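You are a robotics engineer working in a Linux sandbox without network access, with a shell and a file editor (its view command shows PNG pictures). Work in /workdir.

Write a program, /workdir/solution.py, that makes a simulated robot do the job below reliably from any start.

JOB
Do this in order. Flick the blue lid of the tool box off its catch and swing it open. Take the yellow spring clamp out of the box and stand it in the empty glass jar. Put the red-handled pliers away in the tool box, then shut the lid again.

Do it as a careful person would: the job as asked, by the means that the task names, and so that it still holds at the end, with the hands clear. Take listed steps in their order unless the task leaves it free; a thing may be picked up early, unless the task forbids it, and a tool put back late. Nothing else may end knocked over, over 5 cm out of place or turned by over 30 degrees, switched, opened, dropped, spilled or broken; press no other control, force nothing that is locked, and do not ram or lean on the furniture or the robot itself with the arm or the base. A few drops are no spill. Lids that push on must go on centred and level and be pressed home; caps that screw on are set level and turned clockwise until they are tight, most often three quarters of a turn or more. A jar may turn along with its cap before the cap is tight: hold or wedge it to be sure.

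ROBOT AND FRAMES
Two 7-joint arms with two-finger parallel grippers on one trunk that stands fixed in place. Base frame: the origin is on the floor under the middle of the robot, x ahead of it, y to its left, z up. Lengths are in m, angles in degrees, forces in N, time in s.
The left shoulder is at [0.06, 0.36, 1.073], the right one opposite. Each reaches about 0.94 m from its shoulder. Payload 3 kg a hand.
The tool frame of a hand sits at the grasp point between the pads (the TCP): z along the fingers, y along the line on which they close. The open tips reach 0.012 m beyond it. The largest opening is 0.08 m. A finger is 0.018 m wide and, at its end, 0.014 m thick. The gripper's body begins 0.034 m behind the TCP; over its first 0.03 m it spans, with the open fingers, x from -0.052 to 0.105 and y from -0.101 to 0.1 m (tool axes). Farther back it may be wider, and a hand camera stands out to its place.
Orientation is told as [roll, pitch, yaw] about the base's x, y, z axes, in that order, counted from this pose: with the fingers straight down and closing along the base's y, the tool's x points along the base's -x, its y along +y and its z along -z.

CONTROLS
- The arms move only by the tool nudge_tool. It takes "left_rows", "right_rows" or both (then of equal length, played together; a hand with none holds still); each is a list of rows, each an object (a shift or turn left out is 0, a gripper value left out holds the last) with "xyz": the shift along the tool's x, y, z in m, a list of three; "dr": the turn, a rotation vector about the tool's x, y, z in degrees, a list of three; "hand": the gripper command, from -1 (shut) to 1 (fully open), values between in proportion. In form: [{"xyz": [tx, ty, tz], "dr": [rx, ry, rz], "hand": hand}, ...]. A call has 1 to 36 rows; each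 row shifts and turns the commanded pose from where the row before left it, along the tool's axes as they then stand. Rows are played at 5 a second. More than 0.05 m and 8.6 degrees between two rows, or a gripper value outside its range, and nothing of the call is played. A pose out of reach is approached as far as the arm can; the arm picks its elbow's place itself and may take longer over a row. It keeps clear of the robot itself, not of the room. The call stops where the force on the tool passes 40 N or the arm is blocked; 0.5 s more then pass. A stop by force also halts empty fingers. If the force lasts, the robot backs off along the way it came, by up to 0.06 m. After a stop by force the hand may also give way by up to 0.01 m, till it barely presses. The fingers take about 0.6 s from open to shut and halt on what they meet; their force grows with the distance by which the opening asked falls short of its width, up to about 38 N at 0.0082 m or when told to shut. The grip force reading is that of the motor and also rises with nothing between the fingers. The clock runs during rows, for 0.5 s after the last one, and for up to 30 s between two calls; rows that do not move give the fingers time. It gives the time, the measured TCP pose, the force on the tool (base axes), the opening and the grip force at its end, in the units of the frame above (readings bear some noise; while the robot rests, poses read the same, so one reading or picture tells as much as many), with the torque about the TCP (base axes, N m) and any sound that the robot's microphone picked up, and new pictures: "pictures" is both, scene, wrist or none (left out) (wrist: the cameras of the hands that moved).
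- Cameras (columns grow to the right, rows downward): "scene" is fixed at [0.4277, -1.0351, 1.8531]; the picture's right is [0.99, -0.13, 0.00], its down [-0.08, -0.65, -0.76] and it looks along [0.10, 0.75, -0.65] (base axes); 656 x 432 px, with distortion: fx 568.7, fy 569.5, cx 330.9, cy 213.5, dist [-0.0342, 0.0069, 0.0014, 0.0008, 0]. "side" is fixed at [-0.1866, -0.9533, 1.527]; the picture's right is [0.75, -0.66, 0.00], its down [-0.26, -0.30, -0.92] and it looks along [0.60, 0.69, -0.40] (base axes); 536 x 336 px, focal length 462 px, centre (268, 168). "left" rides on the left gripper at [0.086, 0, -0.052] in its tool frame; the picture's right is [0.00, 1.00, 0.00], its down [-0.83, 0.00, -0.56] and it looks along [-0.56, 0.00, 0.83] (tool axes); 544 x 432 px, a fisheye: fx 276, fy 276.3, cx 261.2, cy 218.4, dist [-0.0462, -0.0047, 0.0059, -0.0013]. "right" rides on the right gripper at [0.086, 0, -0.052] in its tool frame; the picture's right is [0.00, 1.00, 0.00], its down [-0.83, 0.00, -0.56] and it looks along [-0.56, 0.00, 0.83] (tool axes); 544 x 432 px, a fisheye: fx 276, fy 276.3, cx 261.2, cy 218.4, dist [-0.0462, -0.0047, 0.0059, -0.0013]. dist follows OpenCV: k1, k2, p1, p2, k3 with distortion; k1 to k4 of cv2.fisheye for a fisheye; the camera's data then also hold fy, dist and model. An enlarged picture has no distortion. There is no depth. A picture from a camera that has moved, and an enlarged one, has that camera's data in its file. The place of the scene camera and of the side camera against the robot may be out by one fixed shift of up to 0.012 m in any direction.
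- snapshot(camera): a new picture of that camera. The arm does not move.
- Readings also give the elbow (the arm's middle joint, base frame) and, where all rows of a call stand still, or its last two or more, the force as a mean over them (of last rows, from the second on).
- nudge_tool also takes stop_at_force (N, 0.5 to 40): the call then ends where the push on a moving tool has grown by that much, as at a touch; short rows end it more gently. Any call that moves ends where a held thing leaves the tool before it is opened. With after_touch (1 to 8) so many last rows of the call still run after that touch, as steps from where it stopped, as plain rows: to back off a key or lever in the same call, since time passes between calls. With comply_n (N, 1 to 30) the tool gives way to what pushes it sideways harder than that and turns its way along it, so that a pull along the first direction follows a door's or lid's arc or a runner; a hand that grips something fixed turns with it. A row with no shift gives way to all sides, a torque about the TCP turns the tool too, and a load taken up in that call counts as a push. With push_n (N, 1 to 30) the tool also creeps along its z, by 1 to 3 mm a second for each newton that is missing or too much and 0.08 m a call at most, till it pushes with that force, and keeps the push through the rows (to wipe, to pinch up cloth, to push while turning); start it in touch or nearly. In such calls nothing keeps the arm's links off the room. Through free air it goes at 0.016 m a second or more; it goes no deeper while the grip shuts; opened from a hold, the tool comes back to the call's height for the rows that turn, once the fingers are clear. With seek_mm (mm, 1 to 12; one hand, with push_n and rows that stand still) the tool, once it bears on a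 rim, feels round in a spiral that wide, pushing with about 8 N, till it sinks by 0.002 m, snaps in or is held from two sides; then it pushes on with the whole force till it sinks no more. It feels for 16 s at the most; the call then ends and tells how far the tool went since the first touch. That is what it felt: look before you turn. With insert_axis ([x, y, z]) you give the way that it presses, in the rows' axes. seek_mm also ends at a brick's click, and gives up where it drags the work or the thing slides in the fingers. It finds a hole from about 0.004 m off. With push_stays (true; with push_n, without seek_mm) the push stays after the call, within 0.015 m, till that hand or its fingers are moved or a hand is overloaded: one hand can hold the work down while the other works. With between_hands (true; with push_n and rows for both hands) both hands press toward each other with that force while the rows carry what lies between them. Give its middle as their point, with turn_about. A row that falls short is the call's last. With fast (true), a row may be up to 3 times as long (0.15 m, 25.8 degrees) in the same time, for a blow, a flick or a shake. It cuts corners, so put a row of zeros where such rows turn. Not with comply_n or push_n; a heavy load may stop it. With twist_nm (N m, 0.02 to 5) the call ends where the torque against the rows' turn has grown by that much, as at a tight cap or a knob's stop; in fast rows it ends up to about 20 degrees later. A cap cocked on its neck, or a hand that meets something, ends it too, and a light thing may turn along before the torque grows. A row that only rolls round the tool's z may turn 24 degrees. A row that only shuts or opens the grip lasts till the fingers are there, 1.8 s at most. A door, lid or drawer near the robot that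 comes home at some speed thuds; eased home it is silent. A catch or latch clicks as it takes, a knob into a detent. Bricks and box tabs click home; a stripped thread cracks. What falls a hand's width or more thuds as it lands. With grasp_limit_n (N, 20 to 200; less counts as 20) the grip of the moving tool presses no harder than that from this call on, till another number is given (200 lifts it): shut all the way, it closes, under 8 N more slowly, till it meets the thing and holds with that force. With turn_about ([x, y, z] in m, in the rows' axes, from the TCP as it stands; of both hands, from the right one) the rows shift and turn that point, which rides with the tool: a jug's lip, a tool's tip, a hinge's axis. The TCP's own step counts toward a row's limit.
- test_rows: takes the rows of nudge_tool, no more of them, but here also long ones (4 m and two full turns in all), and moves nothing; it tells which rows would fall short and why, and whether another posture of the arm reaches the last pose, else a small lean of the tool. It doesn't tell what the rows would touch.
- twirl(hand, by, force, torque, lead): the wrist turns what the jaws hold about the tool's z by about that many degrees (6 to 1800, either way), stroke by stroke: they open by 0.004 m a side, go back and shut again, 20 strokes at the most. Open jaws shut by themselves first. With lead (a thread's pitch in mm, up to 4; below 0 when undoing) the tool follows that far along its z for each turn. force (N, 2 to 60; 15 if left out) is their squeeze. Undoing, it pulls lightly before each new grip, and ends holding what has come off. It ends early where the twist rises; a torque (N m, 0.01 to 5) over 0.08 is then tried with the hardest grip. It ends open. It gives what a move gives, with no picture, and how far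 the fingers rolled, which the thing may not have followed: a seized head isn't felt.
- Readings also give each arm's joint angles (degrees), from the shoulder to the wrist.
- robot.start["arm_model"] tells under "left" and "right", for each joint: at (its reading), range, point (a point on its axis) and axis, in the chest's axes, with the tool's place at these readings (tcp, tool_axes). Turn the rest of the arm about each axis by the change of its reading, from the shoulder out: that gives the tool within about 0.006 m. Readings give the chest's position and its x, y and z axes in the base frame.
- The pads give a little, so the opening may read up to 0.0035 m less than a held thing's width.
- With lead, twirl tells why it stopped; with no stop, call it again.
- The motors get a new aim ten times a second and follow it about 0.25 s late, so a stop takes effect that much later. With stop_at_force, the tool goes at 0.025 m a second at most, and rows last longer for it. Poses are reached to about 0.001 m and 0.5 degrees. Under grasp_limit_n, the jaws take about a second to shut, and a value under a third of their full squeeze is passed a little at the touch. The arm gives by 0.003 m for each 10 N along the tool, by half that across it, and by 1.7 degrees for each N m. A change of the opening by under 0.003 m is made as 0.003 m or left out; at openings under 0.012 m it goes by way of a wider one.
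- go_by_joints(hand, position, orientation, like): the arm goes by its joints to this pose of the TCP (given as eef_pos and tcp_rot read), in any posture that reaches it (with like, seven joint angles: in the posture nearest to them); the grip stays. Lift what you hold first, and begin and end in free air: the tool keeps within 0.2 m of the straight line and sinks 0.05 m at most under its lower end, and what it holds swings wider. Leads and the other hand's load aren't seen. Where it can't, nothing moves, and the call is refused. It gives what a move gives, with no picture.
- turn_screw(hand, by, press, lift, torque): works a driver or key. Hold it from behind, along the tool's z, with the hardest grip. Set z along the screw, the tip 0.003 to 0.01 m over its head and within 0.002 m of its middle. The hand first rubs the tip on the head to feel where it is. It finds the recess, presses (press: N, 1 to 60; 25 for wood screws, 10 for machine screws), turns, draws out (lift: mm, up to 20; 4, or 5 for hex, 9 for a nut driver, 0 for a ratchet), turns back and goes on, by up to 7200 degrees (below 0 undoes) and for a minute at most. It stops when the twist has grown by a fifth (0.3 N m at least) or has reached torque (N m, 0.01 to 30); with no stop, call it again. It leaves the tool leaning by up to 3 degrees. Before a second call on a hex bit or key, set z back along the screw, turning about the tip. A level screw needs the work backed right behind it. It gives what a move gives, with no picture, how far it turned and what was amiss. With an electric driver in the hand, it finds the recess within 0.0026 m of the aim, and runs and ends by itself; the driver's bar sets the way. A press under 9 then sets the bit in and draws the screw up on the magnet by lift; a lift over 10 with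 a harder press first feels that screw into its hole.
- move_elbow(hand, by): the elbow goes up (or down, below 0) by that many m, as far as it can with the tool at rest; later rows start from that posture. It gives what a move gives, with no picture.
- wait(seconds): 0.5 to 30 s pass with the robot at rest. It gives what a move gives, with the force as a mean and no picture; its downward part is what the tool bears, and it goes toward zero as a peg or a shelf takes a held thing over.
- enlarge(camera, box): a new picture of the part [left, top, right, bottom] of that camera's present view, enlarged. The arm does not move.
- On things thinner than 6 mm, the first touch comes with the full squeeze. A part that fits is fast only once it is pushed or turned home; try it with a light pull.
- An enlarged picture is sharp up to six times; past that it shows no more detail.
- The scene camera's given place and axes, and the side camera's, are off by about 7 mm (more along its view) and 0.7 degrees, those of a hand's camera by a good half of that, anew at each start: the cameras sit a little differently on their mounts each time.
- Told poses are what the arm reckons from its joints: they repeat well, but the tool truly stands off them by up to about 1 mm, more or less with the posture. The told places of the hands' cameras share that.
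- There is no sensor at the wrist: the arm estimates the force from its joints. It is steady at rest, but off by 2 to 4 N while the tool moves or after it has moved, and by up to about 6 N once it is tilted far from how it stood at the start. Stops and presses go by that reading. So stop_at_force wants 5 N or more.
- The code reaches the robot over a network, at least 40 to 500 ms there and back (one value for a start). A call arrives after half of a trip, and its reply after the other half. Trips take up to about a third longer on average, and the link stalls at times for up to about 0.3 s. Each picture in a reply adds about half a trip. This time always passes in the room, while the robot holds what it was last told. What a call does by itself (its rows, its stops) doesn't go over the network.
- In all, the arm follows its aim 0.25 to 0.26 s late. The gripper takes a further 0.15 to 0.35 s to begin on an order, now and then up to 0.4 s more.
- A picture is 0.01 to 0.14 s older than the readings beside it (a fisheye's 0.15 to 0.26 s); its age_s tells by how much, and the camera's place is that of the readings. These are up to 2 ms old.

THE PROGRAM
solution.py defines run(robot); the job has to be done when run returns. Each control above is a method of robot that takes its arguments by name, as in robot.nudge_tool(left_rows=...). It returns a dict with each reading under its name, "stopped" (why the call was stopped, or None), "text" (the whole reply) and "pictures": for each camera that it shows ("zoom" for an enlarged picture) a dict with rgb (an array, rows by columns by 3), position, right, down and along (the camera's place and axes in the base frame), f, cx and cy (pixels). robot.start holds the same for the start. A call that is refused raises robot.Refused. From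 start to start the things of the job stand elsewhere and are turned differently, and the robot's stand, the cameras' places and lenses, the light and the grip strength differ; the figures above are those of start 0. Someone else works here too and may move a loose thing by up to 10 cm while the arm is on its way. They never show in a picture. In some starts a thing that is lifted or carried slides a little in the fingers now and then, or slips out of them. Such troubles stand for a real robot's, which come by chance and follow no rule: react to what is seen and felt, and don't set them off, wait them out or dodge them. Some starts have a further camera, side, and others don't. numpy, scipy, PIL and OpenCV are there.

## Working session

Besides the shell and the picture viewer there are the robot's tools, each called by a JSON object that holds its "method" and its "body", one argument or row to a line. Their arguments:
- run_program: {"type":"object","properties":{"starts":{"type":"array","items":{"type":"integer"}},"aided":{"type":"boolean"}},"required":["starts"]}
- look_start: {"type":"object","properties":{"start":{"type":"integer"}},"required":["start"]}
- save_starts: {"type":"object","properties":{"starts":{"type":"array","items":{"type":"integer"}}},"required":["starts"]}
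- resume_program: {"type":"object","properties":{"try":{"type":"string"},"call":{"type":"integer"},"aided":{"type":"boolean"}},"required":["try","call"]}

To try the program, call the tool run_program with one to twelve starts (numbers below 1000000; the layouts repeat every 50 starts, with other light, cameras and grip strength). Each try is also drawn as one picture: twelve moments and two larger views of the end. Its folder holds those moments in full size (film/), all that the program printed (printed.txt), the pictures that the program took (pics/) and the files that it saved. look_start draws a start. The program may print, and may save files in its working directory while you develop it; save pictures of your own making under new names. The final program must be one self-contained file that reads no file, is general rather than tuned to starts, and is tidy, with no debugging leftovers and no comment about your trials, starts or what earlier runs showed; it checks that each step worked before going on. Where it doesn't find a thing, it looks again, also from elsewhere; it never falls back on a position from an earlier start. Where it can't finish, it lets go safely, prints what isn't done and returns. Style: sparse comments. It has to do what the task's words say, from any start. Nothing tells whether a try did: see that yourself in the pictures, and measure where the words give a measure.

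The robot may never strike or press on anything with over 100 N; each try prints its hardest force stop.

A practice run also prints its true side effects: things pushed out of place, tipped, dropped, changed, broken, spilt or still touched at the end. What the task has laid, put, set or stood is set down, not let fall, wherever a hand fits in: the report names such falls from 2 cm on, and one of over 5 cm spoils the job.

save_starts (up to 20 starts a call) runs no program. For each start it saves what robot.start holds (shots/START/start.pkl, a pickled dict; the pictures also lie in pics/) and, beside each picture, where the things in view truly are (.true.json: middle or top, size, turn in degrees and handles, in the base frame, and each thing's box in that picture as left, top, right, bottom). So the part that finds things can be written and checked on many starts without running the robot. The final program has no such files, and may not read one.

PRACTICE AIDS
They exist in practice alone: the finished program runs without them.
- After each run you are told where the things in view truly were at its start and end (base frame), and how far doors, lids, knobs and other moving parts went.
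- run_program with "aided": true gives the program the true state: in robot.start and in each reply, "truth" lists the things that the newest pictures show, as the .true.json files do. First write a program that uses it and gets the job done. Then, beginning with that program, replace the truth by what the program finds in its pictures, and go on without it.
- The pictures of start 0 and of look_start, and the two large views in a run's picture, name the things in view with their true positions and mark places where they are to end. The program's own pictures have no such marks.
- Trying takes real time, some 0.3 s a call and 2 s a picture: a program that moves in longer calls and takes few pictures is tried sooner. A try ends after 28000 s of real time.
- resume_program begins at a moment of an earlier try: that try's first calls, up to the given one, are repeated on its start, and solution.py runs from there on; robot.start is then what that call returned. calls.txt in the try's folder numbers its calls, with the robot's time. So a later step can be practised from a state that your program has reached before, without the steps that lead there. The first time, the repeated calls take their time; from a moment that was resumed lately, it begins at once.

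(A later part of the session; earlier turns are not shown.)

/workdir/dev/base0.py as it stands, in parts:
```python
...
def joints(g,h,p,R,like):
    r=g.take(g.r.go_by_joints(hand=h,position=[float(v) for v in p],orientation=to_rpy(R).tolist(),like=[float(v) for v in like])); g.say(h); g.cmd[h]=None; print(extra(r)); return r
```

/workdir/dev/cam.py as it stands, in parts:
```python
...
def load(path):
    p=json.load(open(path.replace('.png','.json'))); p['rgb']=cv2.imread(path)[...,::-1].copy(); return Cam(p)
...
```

View /tmp/m.png

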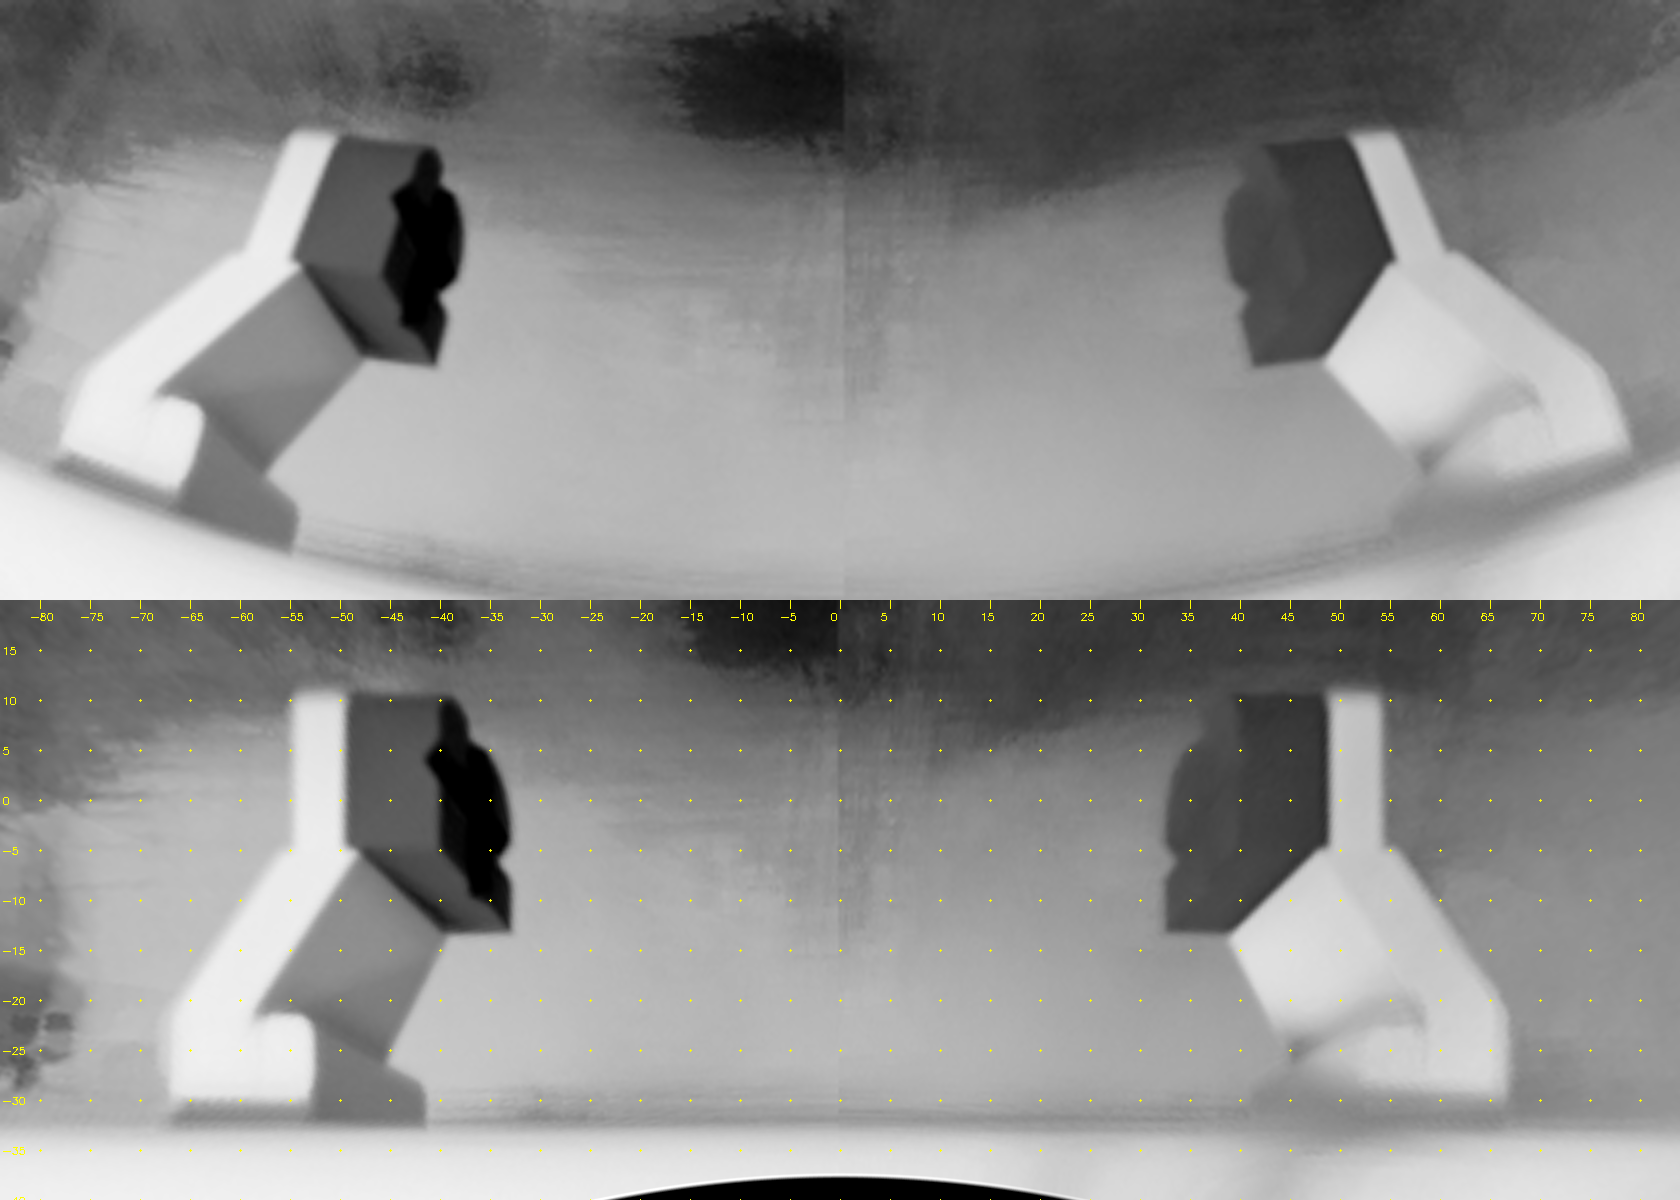

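```bash
mkdir -p /workdir/src; cd /workdir; cat > src/00_head.py <<'E'
"""Open the tool box, stand its spring clamp in the jar, put the pliers in the box and shut it."""
import itertools
import warnings

import cv2
import numpy as np
from scipy.spatial.transform import Rotation, Slerp

warnings.filterwarnings("ignore", message="Gimbal lock")

HANDS = ("right", "left")
UP = np.array([0.0, 0.0, 1.0])
FINGERS_DOWN = np.diag([-1.0, 1.0, -1.0])
FULL_OPENING = 0.08
TABLE_Z = 0.82


class Trouble(Exception):
    """A step that could not be done."""


# ---------------------------------------------------------------- geometry

def rot(axis, degrees):
    return Rotation.from_euler(axis, degrees, degrees=True).as_matrix()


def rotvec(degrees):
    return Rotation.from_rotvec(degrees, degrees=True).as_matrix()


def turn_between(a, b):
    return Rotation.from_matrix(a.T @ b).as_rotvec(degrees=True)


def unit(v):
    return v / np.maximum(np.linalg.norm(v, axis=-1, keepdims=True), 1e-12)


def wrap(degrees):
    return (degrees + 180.0) % 360.0 - 180.0


def place(where, points):
    """Points of a thing that stands at where = (x, y, yaw), in the base frame."""
    return np.asarray(points, float) @ rot("z", where[2]).T + [where[0], where[1], 0.0]


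def local(where, points):
    return (np.asarray(points, float) - [where[0], where[1], 0.0]) @ rot("z", where[2])


def lattice(*axes):
    return np.stack(np.meshgrid(*axes, indexing="ij"), -1).reshape(-1, len(axes))


def span(half, step):
    count = int(round(half / step))
    return np.arange(-count, count + 1) * step


E
cat > src/10_view.py <<'E'
# ---------------------------------------------------------------- pictures

class View:
    """A picture with its lens; mount corrects the camera's told place (shift, turn in its axes)."""

    def __init__(self, picture, mount=np.zeros(6)):
        self.rgb = np.asarray(picture["rgb"])
        u, _, v = np.linalg.svd(np.array([picture[k] for k in ("right", "down", "along")], float))
        self.position = np.array(picture["position"], float) + mount[:3] @ (u @ v)
        self.axes = rotvec(mount[3:]).T @ (u @ v)
        self.focal = np.array([picture["f"], picture.get("fy", picture["f"])], float)
        self.centre = np.array([picture["cx"], picture["cy"]], float)
        self.dist = np.array(picture.get("dist", np.zeros(5)), float)
        self.fisheye = picture.get("model") == "fisheye"
        self.log = np.log(cv2.GaussianBlur(self.rgb.astype(np.float32), (0, 0), 0.8) + 8)

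    def pixels(self, rays):
        k = self.dist
        if self.fisheye:
            side = np.hypot(rays[..., 0], rays[..., 1]) + 1e-12
            angle = np.arctan2(side, rays[..., 2])
            a2 = angle * angle
            scale = angle * (1 + a2 * (k[0] + a2 * (k[1] + a2 * (k[2] + a2 * k[3])))) / side
            return rays[..., :2] * scale[..., None] * self.focal + self.centre
        flat = rays[..., :2] / np.maximum(rays[..., 2:], 1e-3)
        r2 = np.minimum((flat * flat).sum(-1, keepdims=True), 2.0)
        return flat * (1 + r2 * (k[0] + r2 * k[1])) * self.focal + self.centre

    def project(self, points):
        return self.pixels((np.asarray(points, float) - self.position) @ self.axes.T)

    def inside(self, uv, border=3):
        height, width = self.rgb.shape[:2]
        ok = (uv > border).all(-1) & (uv[..., 0] < width - border) & (uv[..., 1] < height - border)
        if self.fisheye:
            ok &= np.linalg.norm(uv - self.centre, axis=-1) < 0.96 * self.focal[0]
        return ok

    def contrast(self, red, green, blue):
        return self.log @ np.array([red, green, blue], np.float32)

    def plan(self, image, centre, half, z, step):
        """The image as a map of the level z; returns it with the x, y of its cells."""
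        xs, ys = centre[0] + span(half, step), centre[1] + span(half, step)
        cells = lattice(xs, ys, [z]).reshape(len(xs), len(ys), 3)
        uv = self.project(cells)
        return np.where(self.inside(uv), sample(image, uv), 0).astype(np.float32), cells[..., :2]


def sample(image, uv):
    flat = np.ascontiguousarray(uv, np.float32).reshape(-1, 2)
    padded = np.pad(flat, ((0, -len(flat) % 256), (0, 0))).reshape(-1, 256, 2)
    values = cv2.remap(image, padded, None, cv2.INTER_LINEAR, borderMode=cv2.BORDER_REPLICATE)
    return values.ravel()[:len(flat)].reshape(uv.shape[:-1])


def edge(start, end, high_side, count):
    """Points along an edge, each with a neighbour along it and one on its high side."""
    start, end = np.array(start, float), np.array(end, float)
    points = start + np.outer((np.arange(count) + 0.5) / count, end - start)
    return np.stack([points, points + 0.001 * unit(end - start), points + 0.001 * np.array(high_side)], 1)


def both_sides(*edges):
    edges = np.concatenate(edges)
    return np.concatenate([edges, edges * [1, -1, 1]])


def edge_normals(uv):
    along = unit(uv[..., 1, :] - uv[..., 0, :])
    normal = np.stack([-along[..., 1], along[..., 0]], -1)
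    return normal * np.sign(((uv[..., 2, :] - uv[..., 0, :]) * normal).sum(-1, keepdims=True))


def edge_steps(image, uv, reach):
    normal = edge_normals(uv)
    return sample(image, uv[..., 0, :] + reach * normal) - sample(image, uv[..., 0, :] - reach * normal)


def fit_edges(image, pixels_of, guess, sigma, reaches, least, usable=None, either=False, ridge=False):
    """Adjusts the parameters till the edges lie on steps (or ridges) of the image.

    Returns them with the share of the usable edge points that agree."""
    x, sigma = np.array(guess, float), np.array(sigma, float)
    agree = 0.0
    for reach in reaches:
        uv = pixels_of(x)
        at, normal = uv[:, 0], edge_normals(uv)
        ok = np.ones(len(at), bool) if usable is None else usable(at)
        if ok.sum() < 10:
            return x, 0.0
        offsets = span(reach + 2.5, 0.5)
        profile = sample(image, at[:, None] + offsets[:, None] * normal[:, None])
        if ridge:
            answer = profile[:, 5:-5] - (profile[:, :-10] + profile[:, 10:]) / 2
        else:
            answer = profile[:, 8:-2] - profile[:, 2:-8]
        answer = np.where(np.reshape(either, (-1, 1)), np.abs(answer), answer)
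        offsets = offsets[5:-5]
        best = (answer * np.exp(-0.5 * (offsets / reach) ** 2))[:, 1:-1].argmax(1) + 1
        before, peak, after = (answer[np.arange(len(at)), best + d] for d in (-1, 0, 1))
        miss = offsets[best] + np.clip(0.25 * (after - before) / np.maximum(2 * peak - before - after, 1e-6), -1, 1)
        trust = ok * np.clip(peak / least - 0.5, 0, 1)
        slope = np.stack([((pixels_of(x + 0.01 * d)[:, 0] - at) * normal).sum(-1) * 100 for d in np.diag(sigma)], 1)
        step = np.zeros(len(x))
        for scale in (reach, reach / 2, max(reach / 4, 0.7), max(reach / 4, 0.7)):
            weight = trust / (1 + ((miss - slope @ step) / scale) ** 2) ** 2 / 2
            step = np.linalg.solve(slope.T * weight @ slope + np.eye(len(x)),
                                   slope.T @ (weight * miss) - (x - guess) / sigma)
        x += step * sigma
        agree = ((np.abs(miss - slope @ step) < 1.5) & (trust > 0.3)).sum() / ok.sum()
    return x, agree


# ---------------------------------------------------------------- hand cameras

CAMERA_PLACE = np.array([0.0864, 0.0, -0.0517])
CAMERA_AXES = np.array([[0.0, 1.0, 0.0], [-0.827, 0.0, -0.5622], [-0.5622, 0.0, 0.827]])


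def finger_edges(opening):
    """Edges of the fingers in the tool frame, and which of them may be lighter on either side."""
    y = opening / 2
    pad = both_sides(edge([0.0088, y + 0.0092, -0.004], [0.0088, y + 0.0092, 0.0098], [0, 1, 0], 14),
                     edge([0.0075, y + 0.008, -0.0046], [-0.008, y + 0.008, -0.0046], [0, 1, 0], 12))
    rim = both_sides(edge([0.0088, y + 0.0144, -0.004], [0.0088, y + 0.0144, 0.0098], [0, 1, 0], 6),
                     edge([0.0088, y + 0.001, 0.0108], [0.0088, y + 0.0135, 0.0108], [0, 0, 1], 8),
                     edge([-0.0088, y + 0.001, -0.0046], [-0.0088, y + 0.007, -0.0046], [0, 0, 1], 4),
                     edge([0.0088, y + 0.0166, -0.0062], [0.0088, y + 0.0258, -0.0195], [0, 1, 0], 6))
    return np.concatenate([pad, rim]), np.arange(len(pad) + len(rim)) >= len(pad)


def find_mount(picture, opening):
    """How a hand camera sits off its told place, from where it sees its own fingers."""
    view = View(picture)
    grey = view.contrast(1 / 3, 1 / 3, 1 / 3)
    edges, either = finger_edges(opening)
    rays = (edges - CAMERA_PLACE) @ CAMERA_AXES.T
    shifts = lattice(*[span(0.0091, 0.0007)] * 3)
    steps = edge_steps(grey, view.pixels(rays[::2] - shifts[:, None, None]), 2.0)
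    score = np.clip(np.where(either[::2], np.abs(steps), steps), -0.3, 0.3).mean(1)
    guess = np.append(shifts[score.argmax()], 0.0)
    x, agree = fit_edges(grey, lambda x: view.pixels((rays - x[:3]) @ rot("z", x[3])), guess,
                         [0.003, 0.003, 0.003, 0.4], (4, 3, 2, 2), 0.08, either=either)
    return np.array([*x[:3], 0.0, 0.0, x[3]]), agree


E
cat > /tmp/t.py <<'E'
import pickle,time
exec(open('src/00_head.py').read()+open('src/10_view.py').read())
np.set_printoptions(precision=2,suppress=True,linewidth=200)
M=[];P=[];A=[]
t=time.time()
for s in range(50):
    st=pickle.load(open(f'shots/{s}/start.pkl','rb'))
    for h in HANDS:
        m,a=find_mount(st['pictures'][h],st[h+'_opening']); M.append([*m[:3]*1000,m[5],a])
        v=View(st['pictures'][h]); R=Rotation.from_euler('xyz',st[h+'_tcp_rot'],degrees=True).as_matrix()@FINGERS_DOWN
        P.append(R.T@(v.position-st[h+'_eef_pos'])); A.append(v.axes@R)
M=np.array(M); print((time.time()-t)/100); print(M[:12]); print(M.mean(0),M.std(0),np.abs(M).max(0),np.sort(M[:,4])[:10])
print(np.mean(P,0)*1000,np.mean(P[::2],0)*1000,np.std(P,0)*1000,np.mean(A,0)*100)
D=(np.load('/tmp/D105.npy')+np.load('/tmp/D345.npy'))/2
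X=np.c_[M[:,:3],np.ones(100)]; c=np.linalg.lstsq(X,D,rcond=None)[0]; print(c,(X@c-D).std(0),np.abs(X@c-D).max(0))
E
python3 /tmp/t.py
```

```text
0.24896148204803467
[[-0.68  3.19 -4.15 -0.07  0.97]
 [ 2.53 -0.72 -1.14  0.32  0.95]
 [ 0.45  1.6   4.18  0.2   0.92]
 [ 3.89  1.87 -1.78  0.08  0.97]
 [ 4.15  0.52  1.83  0.1   0.97]
 [ 3.3  -1.24 -2.41  0.12  0.96]
 [-2.98 -0.51  2.7   0.65  0.97]
 [ 1.01  0.38  1.81  0.04  0.99]
 [-5.54  1.57  3.28  0.27  0.9 ]
 [-3.14 -2.66  5.32  0.    0.96]
 [ 7.92 -1.11  3.86 -0.    0.91]
 [ 1.87  2.15  0.88 -0.36  0.97]]
[ 0.37 -0.14  0.21  0.07  0.96] [2.79 2.29 4.36 0.21 0.03] [7.92 5.28 9.87 0.65 1.  ] [0.83 0.9  0.9  0.91 0.91 0.92 0.92 0.92 0.92 0.92]
[ 86.34   0.1  -51.56] [ 86.39  -0.04 -51.81] [0.63 0.56 0.37] [[  0.02 100.    -0.02]
 [-82.71   0.01 -56.21]
 [-56.21   0.03  82.71]]
[[-2.23  0.01]
 [ 0.04 -2.3 ]
 [ 0.07  0.81]
 [ 0.83 -0.49]] [0.47 0.32] [1.4  0.95]
```

```bash
cd /workdir; ls runs/0{04,05,06,07,08,09,10,11,12}_start0/pics/*{right,left}.png 2>/dev/null | tr '\n' ' '; cat > dev/env.py <<'E'
import pickle,json,glob,sys,time
for f in sorted(glob.glob('/workdir/src/[0-8]*.py')): exec(compile(open(f).read(),f,'exec'))
np.set_printoptions(precision=4,suppress=True,linewidth=200)
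def loadpic(path):
    p=json.load(open(path.replace('.png','.json'))); p['rgb']=cv2.imread(path)[...,::-1].copy(); return p
def start(s): return pickle.load(open(f'/workdir/shots/{s}/start.pkl','rb'))
def mounts(s):
    st=start(s); return {h:find_mount(st['pictures'][h],st[h+'_opening'])[0] for h in HANDS}
def rect(v,o,ex,ey,ru,rv,res,gain=1,step=0.01):
    us=np.arange(ru[0],ru[1],res*np.sign(ru[1]-ru[0])); vs=np.arange(rv[0],rv[1],res*np.sign(rv[1]-rv[0]))
    g=np.array(o)+us[None,:,None]*np.array(ex)+vs[:,None,None]*np.array(ey)
    uv=v.project(g).astype(np.float32)
    im=cv2.remap(v.rgb,uv[...,0],uv[...,1],cv2.INTER_CUBIC)
    im=np.clip(255*(im[...,::-1]/255.*gain)**0.7,0,255).astype(np.uint8).copy()
    U=[(i,a) for a in np.arange(-1,1.5,step) for i in [np.abs(us-a).argmin()] if abs(us[i]-a)<res]
    V=[(i,a) for a in np.arange(-1,1.5,step) for i in [np.abs(vs-a).argmin()] if abs(vs[i]-a)<res]
    for i,a in U:
        cv2.putText(im,'%d'%round(a*1000),(int(i)-10,12),0,0.33,(0,255,255))
        for j,b in V: im[j,i]=(0,255,255)
    for j,b in V: cv2.putText(im,'%d'%round(b*1000),(1,int(j)+4),0,0.33,(0,255,255))
    return im
def stack(ims,cols=1):
    h=max(i.shape[0] for i in ims); w=max(i.shape[1] for i in ims)
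    if cols==1: return np.vstack([np.pad(i,((0,0),(0,w-i.shape[1]),(0,0))) for i in ims])
    ims=[np.pad(i,((0,h-i.shape[0]),(0,w-i.shape[1]),(0,0))) for i in ims]
    ims+=[np.zeros_like(ims[0])]*(-len(ims)%cols)
    return np.vstack([np.hstack(ims[i:i+cols]) for i in range(0,len(ims),cols)])
E
cat > /tmp/t.py <<'E'
exec(open('dev/env.py').read())
m=mounts(0); ims=[]
def lidrect(f,h,bx,by,a,r):
    v=View(loadpic(f),m[h]); H=np.array([bx+0.106,by,0.944]); Q=rot('y',a)
    return rect(v,H+Q@[-r,0,0],[0,1,0],Q@[0,0,1],(0.21,-0.21),(0.05,-0.05),0.00025,2)
ims.append(lidrect('runs/014_start0/pics/013_right.png','right',0.685,0,2.4,0.21))
ims.append(lidrect('runs/014_start0/pics/016_right.png','right',0.685,0,2.4,0.21))
ims.append(lidrect('runs/015_start0/pics/033_right.png','right',0.666,-0.001,105,0.21))
cv2.imwrite('/tmp/m.png',stack(ims))
E
python3 /tmp/t.py; python3 -c "
import json;print([t for t in json.load(open('shots/0/pics/000_right.true.json'))['things'] if 'box' in t['name']])"
```

```text
runs/004_start0/pics/000_left.png runs/004_start0/pics/000_right.png runs/004_start0/pics/003_right.png runs/004_start0/pics/007_right.png runs/004_start0/pics/011_right.png runs/004_start0/pics/016_right.png runs/004_start0/pics/018_left.png runs/005_start0/pics/000_left.png runs/005_start0/pics/000_right.png runs/005_start0/pics/008_right.png runs/005_start0/pics/021_right.png runs/006_start0/pics/000_left.png runs/006_start0/pics/000_right.png runs/006_start0/pics/004_right.png runs/007_start0/pics/000_left.png runs/007_start0/pics/000_right.png runs/007_start0/pics/004_right.png runs/007_start0/pics/020_right.png runs/008_start0/pics/000_left.png runs/008_start0/pics/000_right.png runs/008_start0/pics/002_right.png runs/008_start0/pics/008_left.png runs/008_start0/pics/010_left.png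 runs/009_start0/pics/000_left.png runs/009_start0/pics/000_right.png runs/009_start0/pics/021_left.png runs/010_start0/pics/000_left.png runs/010_start0/pics/000_right.png runs/011_start0/pics/000_left.png runs/011_start0/pics/000_right.png [{'name': 'tool box lid', 'centre': [0.679, 0.0, 0.987], 'handles': [[0.573, 0.0, 0.95]], 'moves': 'turns', 'axis': [0.0, 1.0, 0.0], 'pivot': [0.786, 0.0, 0.944], 'now': -0.0, 'shut_open': [0.0, 105.0], 'box': [284, 166, 477, 280]}]
```

View /tmp/m.png

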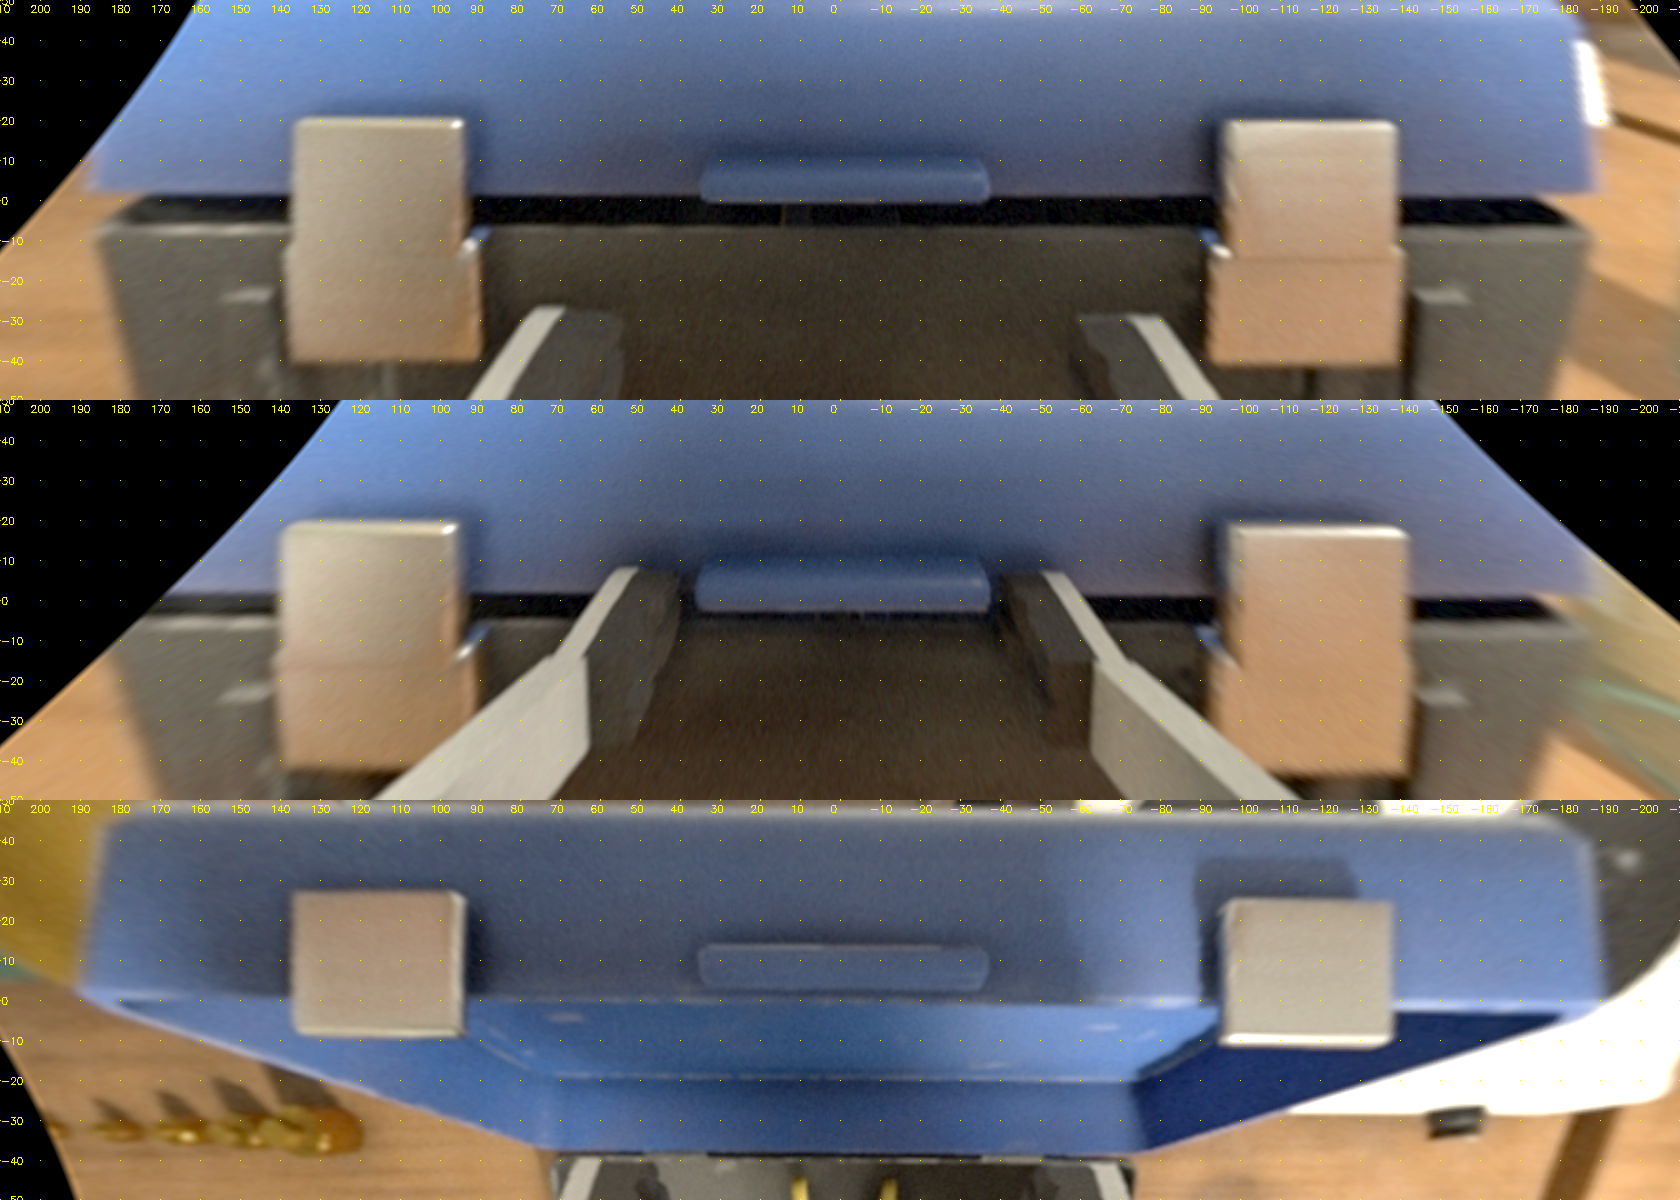

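```bash
cd /workdir; cat > src/30_arm.py <<'E'
# ---------------------------------------------------------------- arms

class Arm:
    """Kinematics of one arm, for many postures at a time, and balls that cover it."""

    def __init__(self, start, hand):
        model = start["arm_model"][hand]
        chest, origin = np.array(start["chest axes"], float).T, np.array(start["chest position"], float)
        self.zero = np.array(model["at"], float)
        self.low, self.high = np.array(model["range"], float).T
        self.points = np.array(model["point"]) @ chest.T + origin
        self.axes = unit(np.array(model["axis"]) @ chest.T)
        self.tcp = chest @ model["tcp"] + origin
        self.tool = chest @ np.array(model["tool_axes"]).T
        self.cross = np.cross(np.eye(3), self.axes[:, None])
        self.cover()

    def cover(self):
        shoulder, elbow, wrist, flange = self.points[[1, 3, 5, 6]]
        upper = self.axes[2] * np.sign(self.axes[2] @ (elbow - shoulder))
        fore = self.axes[4] * np.sign(self.axes[4] @ (wrist - elbow))
        finger = self.tool[:, 2]
        bulge = unit(np.cross(finger, flange - wrist))
        balls = [(2, shoulder + d * upper, 0.068) for d in (0.12, 0.19)]
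        balls += [(3, shoulder + 0.26 * upper, 0.068)]
        balls += [(4, elbow + d * self.axes[3], 0.064) for d in (-0.055, 0, 0.055)]
        balls += [(5, wrist - d * fore + b * bulge, r) for d, b, r in (
            (0.29, 0, 0.064), (0.22, 0.005, 0.06), (0.16, 0.05, 0.05), (0.11, 0.085, 0.036),
            (0.06, 0.09, 0.038), (0, 0.08, 0.054), (0, 0.03, 0.055))]
        balls += [(6, wrist, 0.055)] + [(6, flange + d * finger, 0.052) for d in (-0.035, 0.02, 0.07)]
        self.hand_from = len(balls)
        hand = [((0, y, z), 0.031) for y in (-0.072, -0.036, 0, 0.036, 0.072) for z in (-0.062, -0.1)]
        hand += [((-0.036, y, -0.085), 0.02) for y in (-0.035, 0, 0.035)]
        hand += [((0.093, 0, -0.063), 0.02), ((0.058, 0, -0.09), 0.012)]
        balls += [(7, self.tcp + self.tool @ at, r) for at, r in hand]
        self.link = np.array([b[0] for b in balls])
        self.centres = np.array([b[1] for b in balls])
        self.radii = np.array([b[2] for b in balls])

    def links(self, q):
        angle = np.radians(np.atleast_2d(q) - self.zero)[..., None, None]
        own = np.eye(3) + np.sin(angle) * self.cross + (1 - np.cos(angle)) * (self.cross @ self.cross)
        shift = self.points - np.einsum("nkij,kj->nki", own, self.points)
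        turns, shifts = [np.tile(np.eye(3), (len(own), 1, 1))], [np.zeros((len(own), 3))]
        for k in range(7):
            shifts.append(shifts[-1] + np.einsum("nij,nj->ni", turns[-1], shift[:, k]))
            turns.append(turns[-1] @ own[:, k])
        return np.stack(turns, 1), np.stack(shifts, 1)

    def forward(self, q):
        """TCP places, tool axes and Jacobians (turns weighted as 0.25 m a radian)."""
        turns, shifts = self.links(q)
        tcp = turns[:, 7] @ self.tcp + shifts[:, 7]
        points = np.einsum("nkij,kj->nki", turns[:, :7], self.points) + shifts[:, :7]
        axes = np.einsum("nkij,kj->nki", turns[:, :7], self.axes)
        jacobian = np.concatenate([np.cross(axes, tcp[:, None] - points), 0.25 * axes], -1)
        return tcp, turns[:, 7] @ self.tool, jacobian.transpose(0, 2, 1)

    def balls(self, q):
        turns, shifts = self.links(q)
        return np.einsum("nkij,kj->nki", turns[:, self.link], self.centres) + shifts[:, self.link]

    def solve(self, position, axes, q, rounds):
        """Postures near q that reach the poses, and which of them got there."""
        q = np.atleast_2d(q).astype(float)
        for left in range(rounds, -1, -1):
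            tcp, tool, jacobian = self.forward(q)
            turn = Rotation.from_matrix(axes @ tool.transpose(0, 2, 1)).as_rotvec()
            error = np.concatenate([position - tcp, 0.25 * turn], -1)
            size = np.linalg.norm(error, axis=1)
            if not left or size.max() < 1e-4:
                return q, size < 5e-4
            square = jacobian @ jacobian.transpose(0, 2, 1) + 1e-4 * np.eye(6)
            step = np.degrees(np.einsum("nik,ni->nk", jacobian, np.linalg.solve(square, error[..., None])[..., 0]))
            step *= np.minimum(1, 20 / np.maximum(np.abs(step).max(1, keepdims=True), 1e-9))
            q = np.clip(q + step, self.low, self.high)

    def strain(self, q):
        """Grows near the joints' limits and near singular postures."""
        margin = np.minimum(q - self.low, self.high - q)
        weakest = np.linalg.svd(self.forward(q)[2], compute_uv=False)[:, -1]
        return (np.clip(1 - margin / 18, 0, 1) ** 2).sum(1) * 4 + np.clip(1 - weakest / 0.06, 0, 1) ** 2 * 4


E
cat > /tmp/t.py <<'E'
exec(open('dev/env.py').read())
st=start(0); print(st['arm_model']['left'])
ims=[]
for s,c in ((0,'scene'),(0,'side'),(1,'scene'),(3,'scene'),(4,'scene'),(43,'scene')):
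    st=start(s); v=View(st['pictures'][c]); im=cv2.resize(v.rgb[...,::-1],None,fx=1.2,fy=1.2)
    for h in HANDS:
        A=Arm(st,h); B=A.balls(st[h+'_joint angles'])[0]
        for b,r,l in zip(B,A.radii,A.link):
            uv=v.project(b)*1.2; d=(b-v.position)@v.axes[2]
            if d>0.1: cv2.circle(im,tuple(int(t) for t in uv),int(r/d*v.focal[0]*1.2),(0,255,0) if l==5 else (0,0,255),1)
    ims.append(im)
cv2.imwrite('/tmp/m.png',stack(ims,2))
E
python3 /tmp/t.py
```

```text
{'at': [16.26, -6.78, 5.22, 80.31, 0.64, 106.43, 21.57], 'range': [[-164.0, 164.0], [-99.0, 99.0], [-164.0, 164.0], [6.0, 174.0], [-164.0, 164.0], [-33.0, 179.0], [-209.0, 119.0]], 'point': [[0.06, 0.36, 0.0], [0.06, 0.36, 0.0], [0.0242, 0.3704, 0.3138], [0.1004, 0.3404, 0.3235], [0.4208, 0.2125, 0.5113], [0.4208, 0.2125, 0.5113], [0.5026, 0.18, 0.4043]], 'axis': [[0.0, 0.0, -1.0], [0.2799, 0.96, 0.0], [0.1133, -0.033, -0.993], [0.3654, 0.9308, 0.0107], [-0.8917, 0.3533, -0.2829], [0.3684, 0.9297, 0.0001], [-0.0002, 0.0, 1.0]], 'slides': [False, False, False, False, False, False, False], 'tcp': [0.5026, 0.18, 0.3043], 'tool_axes': [[-1.0, 0.0008, -0.0002], [0.0008, 1.0, 0.0], [0.0002, 0.0, -1.0]]}
```

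View /tmp/m.png

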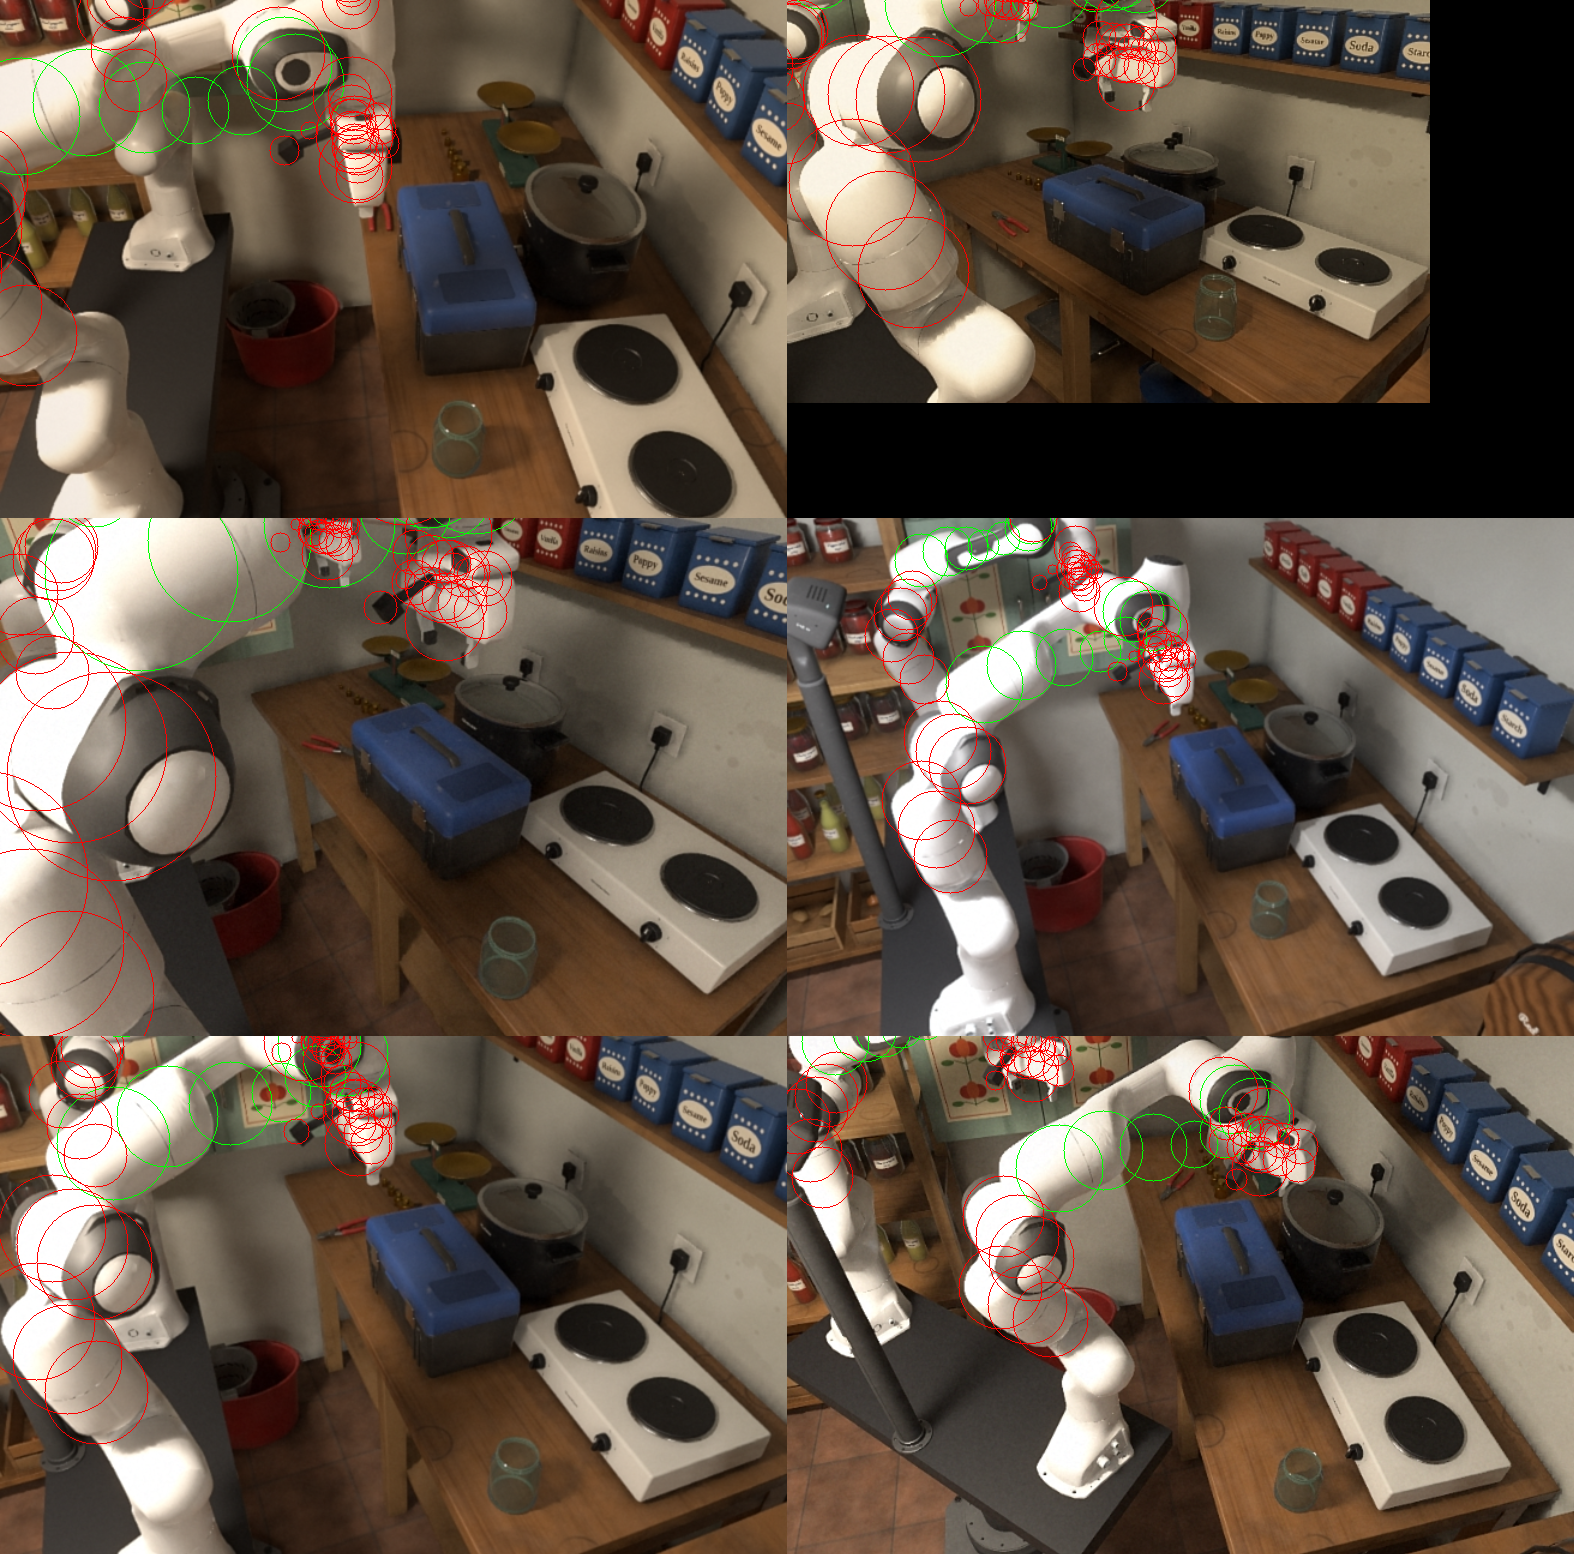

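```bash
cd /workdir; python3 - <<'E'
s=open('src/30_arm.py').read()
s=s.replace("shoulder, elbow, wrist, flange = self.points[[1, 3, 5, 6]]","shoulder, elbow, wrist = self.points[[1, 3, 5]]")
s=s.replace("        bulge = unit(np.cross(finger, flange - wrist))\n","        hub = self.tcp + finger * ((wrist - self.tcp) @ finger)\n        bulge = unit(np.cross(hub - wrist, finger))\n")
s=s.replace("[(6, flange + d * finger, 0.052) for d in (-0.035, 0.02, 0.07)]","[(6, hub + d * finger, 0.052) for d in (-0.045, 0.01, 0.065)]")
open('src/30_arm.py','w').write(s)
E
cat > /tmp/t.py <<'E'
exec(open('dev/env.py').read())
FURN=np.array([
[-0.18,0.45,-0.70,0.80,0.60,0.82],
[-0.70,-0.075,0.555,0.80,1.03,1.60],
[-0.44,-0.36,0.52,0.56,1.2,1.4],
[0.155,0.42,-0.085,0.265,0.82,1.06],
[0.10,0.42,-0.63,-0.135,0.82,0.905],
[0.08,0.12,0.43,0.72,0.82,0.88],
[0.20,0.35,0.38,0.78,0.82,0.96],
[0.285,0.45,-0.70,0.80,1.26,1.45],
[-0.2,0.45,-1.3,-0.74,0.6,0.82],
[0.0,0.4,-1.2,-0.85,0.82,1.25],
])
ims=[]
for s,c in ((0,'right'),(3,'scene'),(43,'scene'),(43,'right'),(43,'left'),(25,'side')):
    st=start(s)
    if c not in st['pictures']: c='left'
    v=View(st['pictures'][c]); im=cv2.resize(v.rgb[...,::-1],None,fx=1.2,fy=1.2)
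    l=[t for t in json.load(open(f'shots/{s}/pics/000_right.true.json'))['things'] if t['name']=='tool box lid'][0]
    W=(l['centre'][0]+0.001,l['centre'][1],-45 if s==43 else 0)
    for b in FURN:
        C=lattice(b[:2],b[2:4],b[4:])
        for i in range(8):
            for j in range(i):
                if (C[i]!=C[j]).sum()==1:
                    P=place(W,np.linspace(C[i],C[j],30)); ok=(P-v.position)@v.axes[2]>0.1
                    if ok.sum()>1: cv2.polylines(im,[(v.project(P[ok])*1.2).astype(np.int32)],False,(255,255,0),1)
    for h in HANDS:
        if c in HANDS: continue
        A=Arm(st,h); B=A.balls(st[h+'_joint angles'])[0]
        for b,r,l in zip(B,A.radii,A.link):
            uv=v.project(b)*1.2; d=(b-v.position)@v.axes[2]
            if d>0.1: cv2.circle(im,tuple(int(t) for t in uv),int(r/d*v.focal[0]*1.2),(0,255,0) if l==5 else (0,0,255),1)
    ims.append(im)
cv2.imwrite('/tmp/m.png',stack(ims,2))
E
python3 /tmp/t.py
```

```text
(no output)
```

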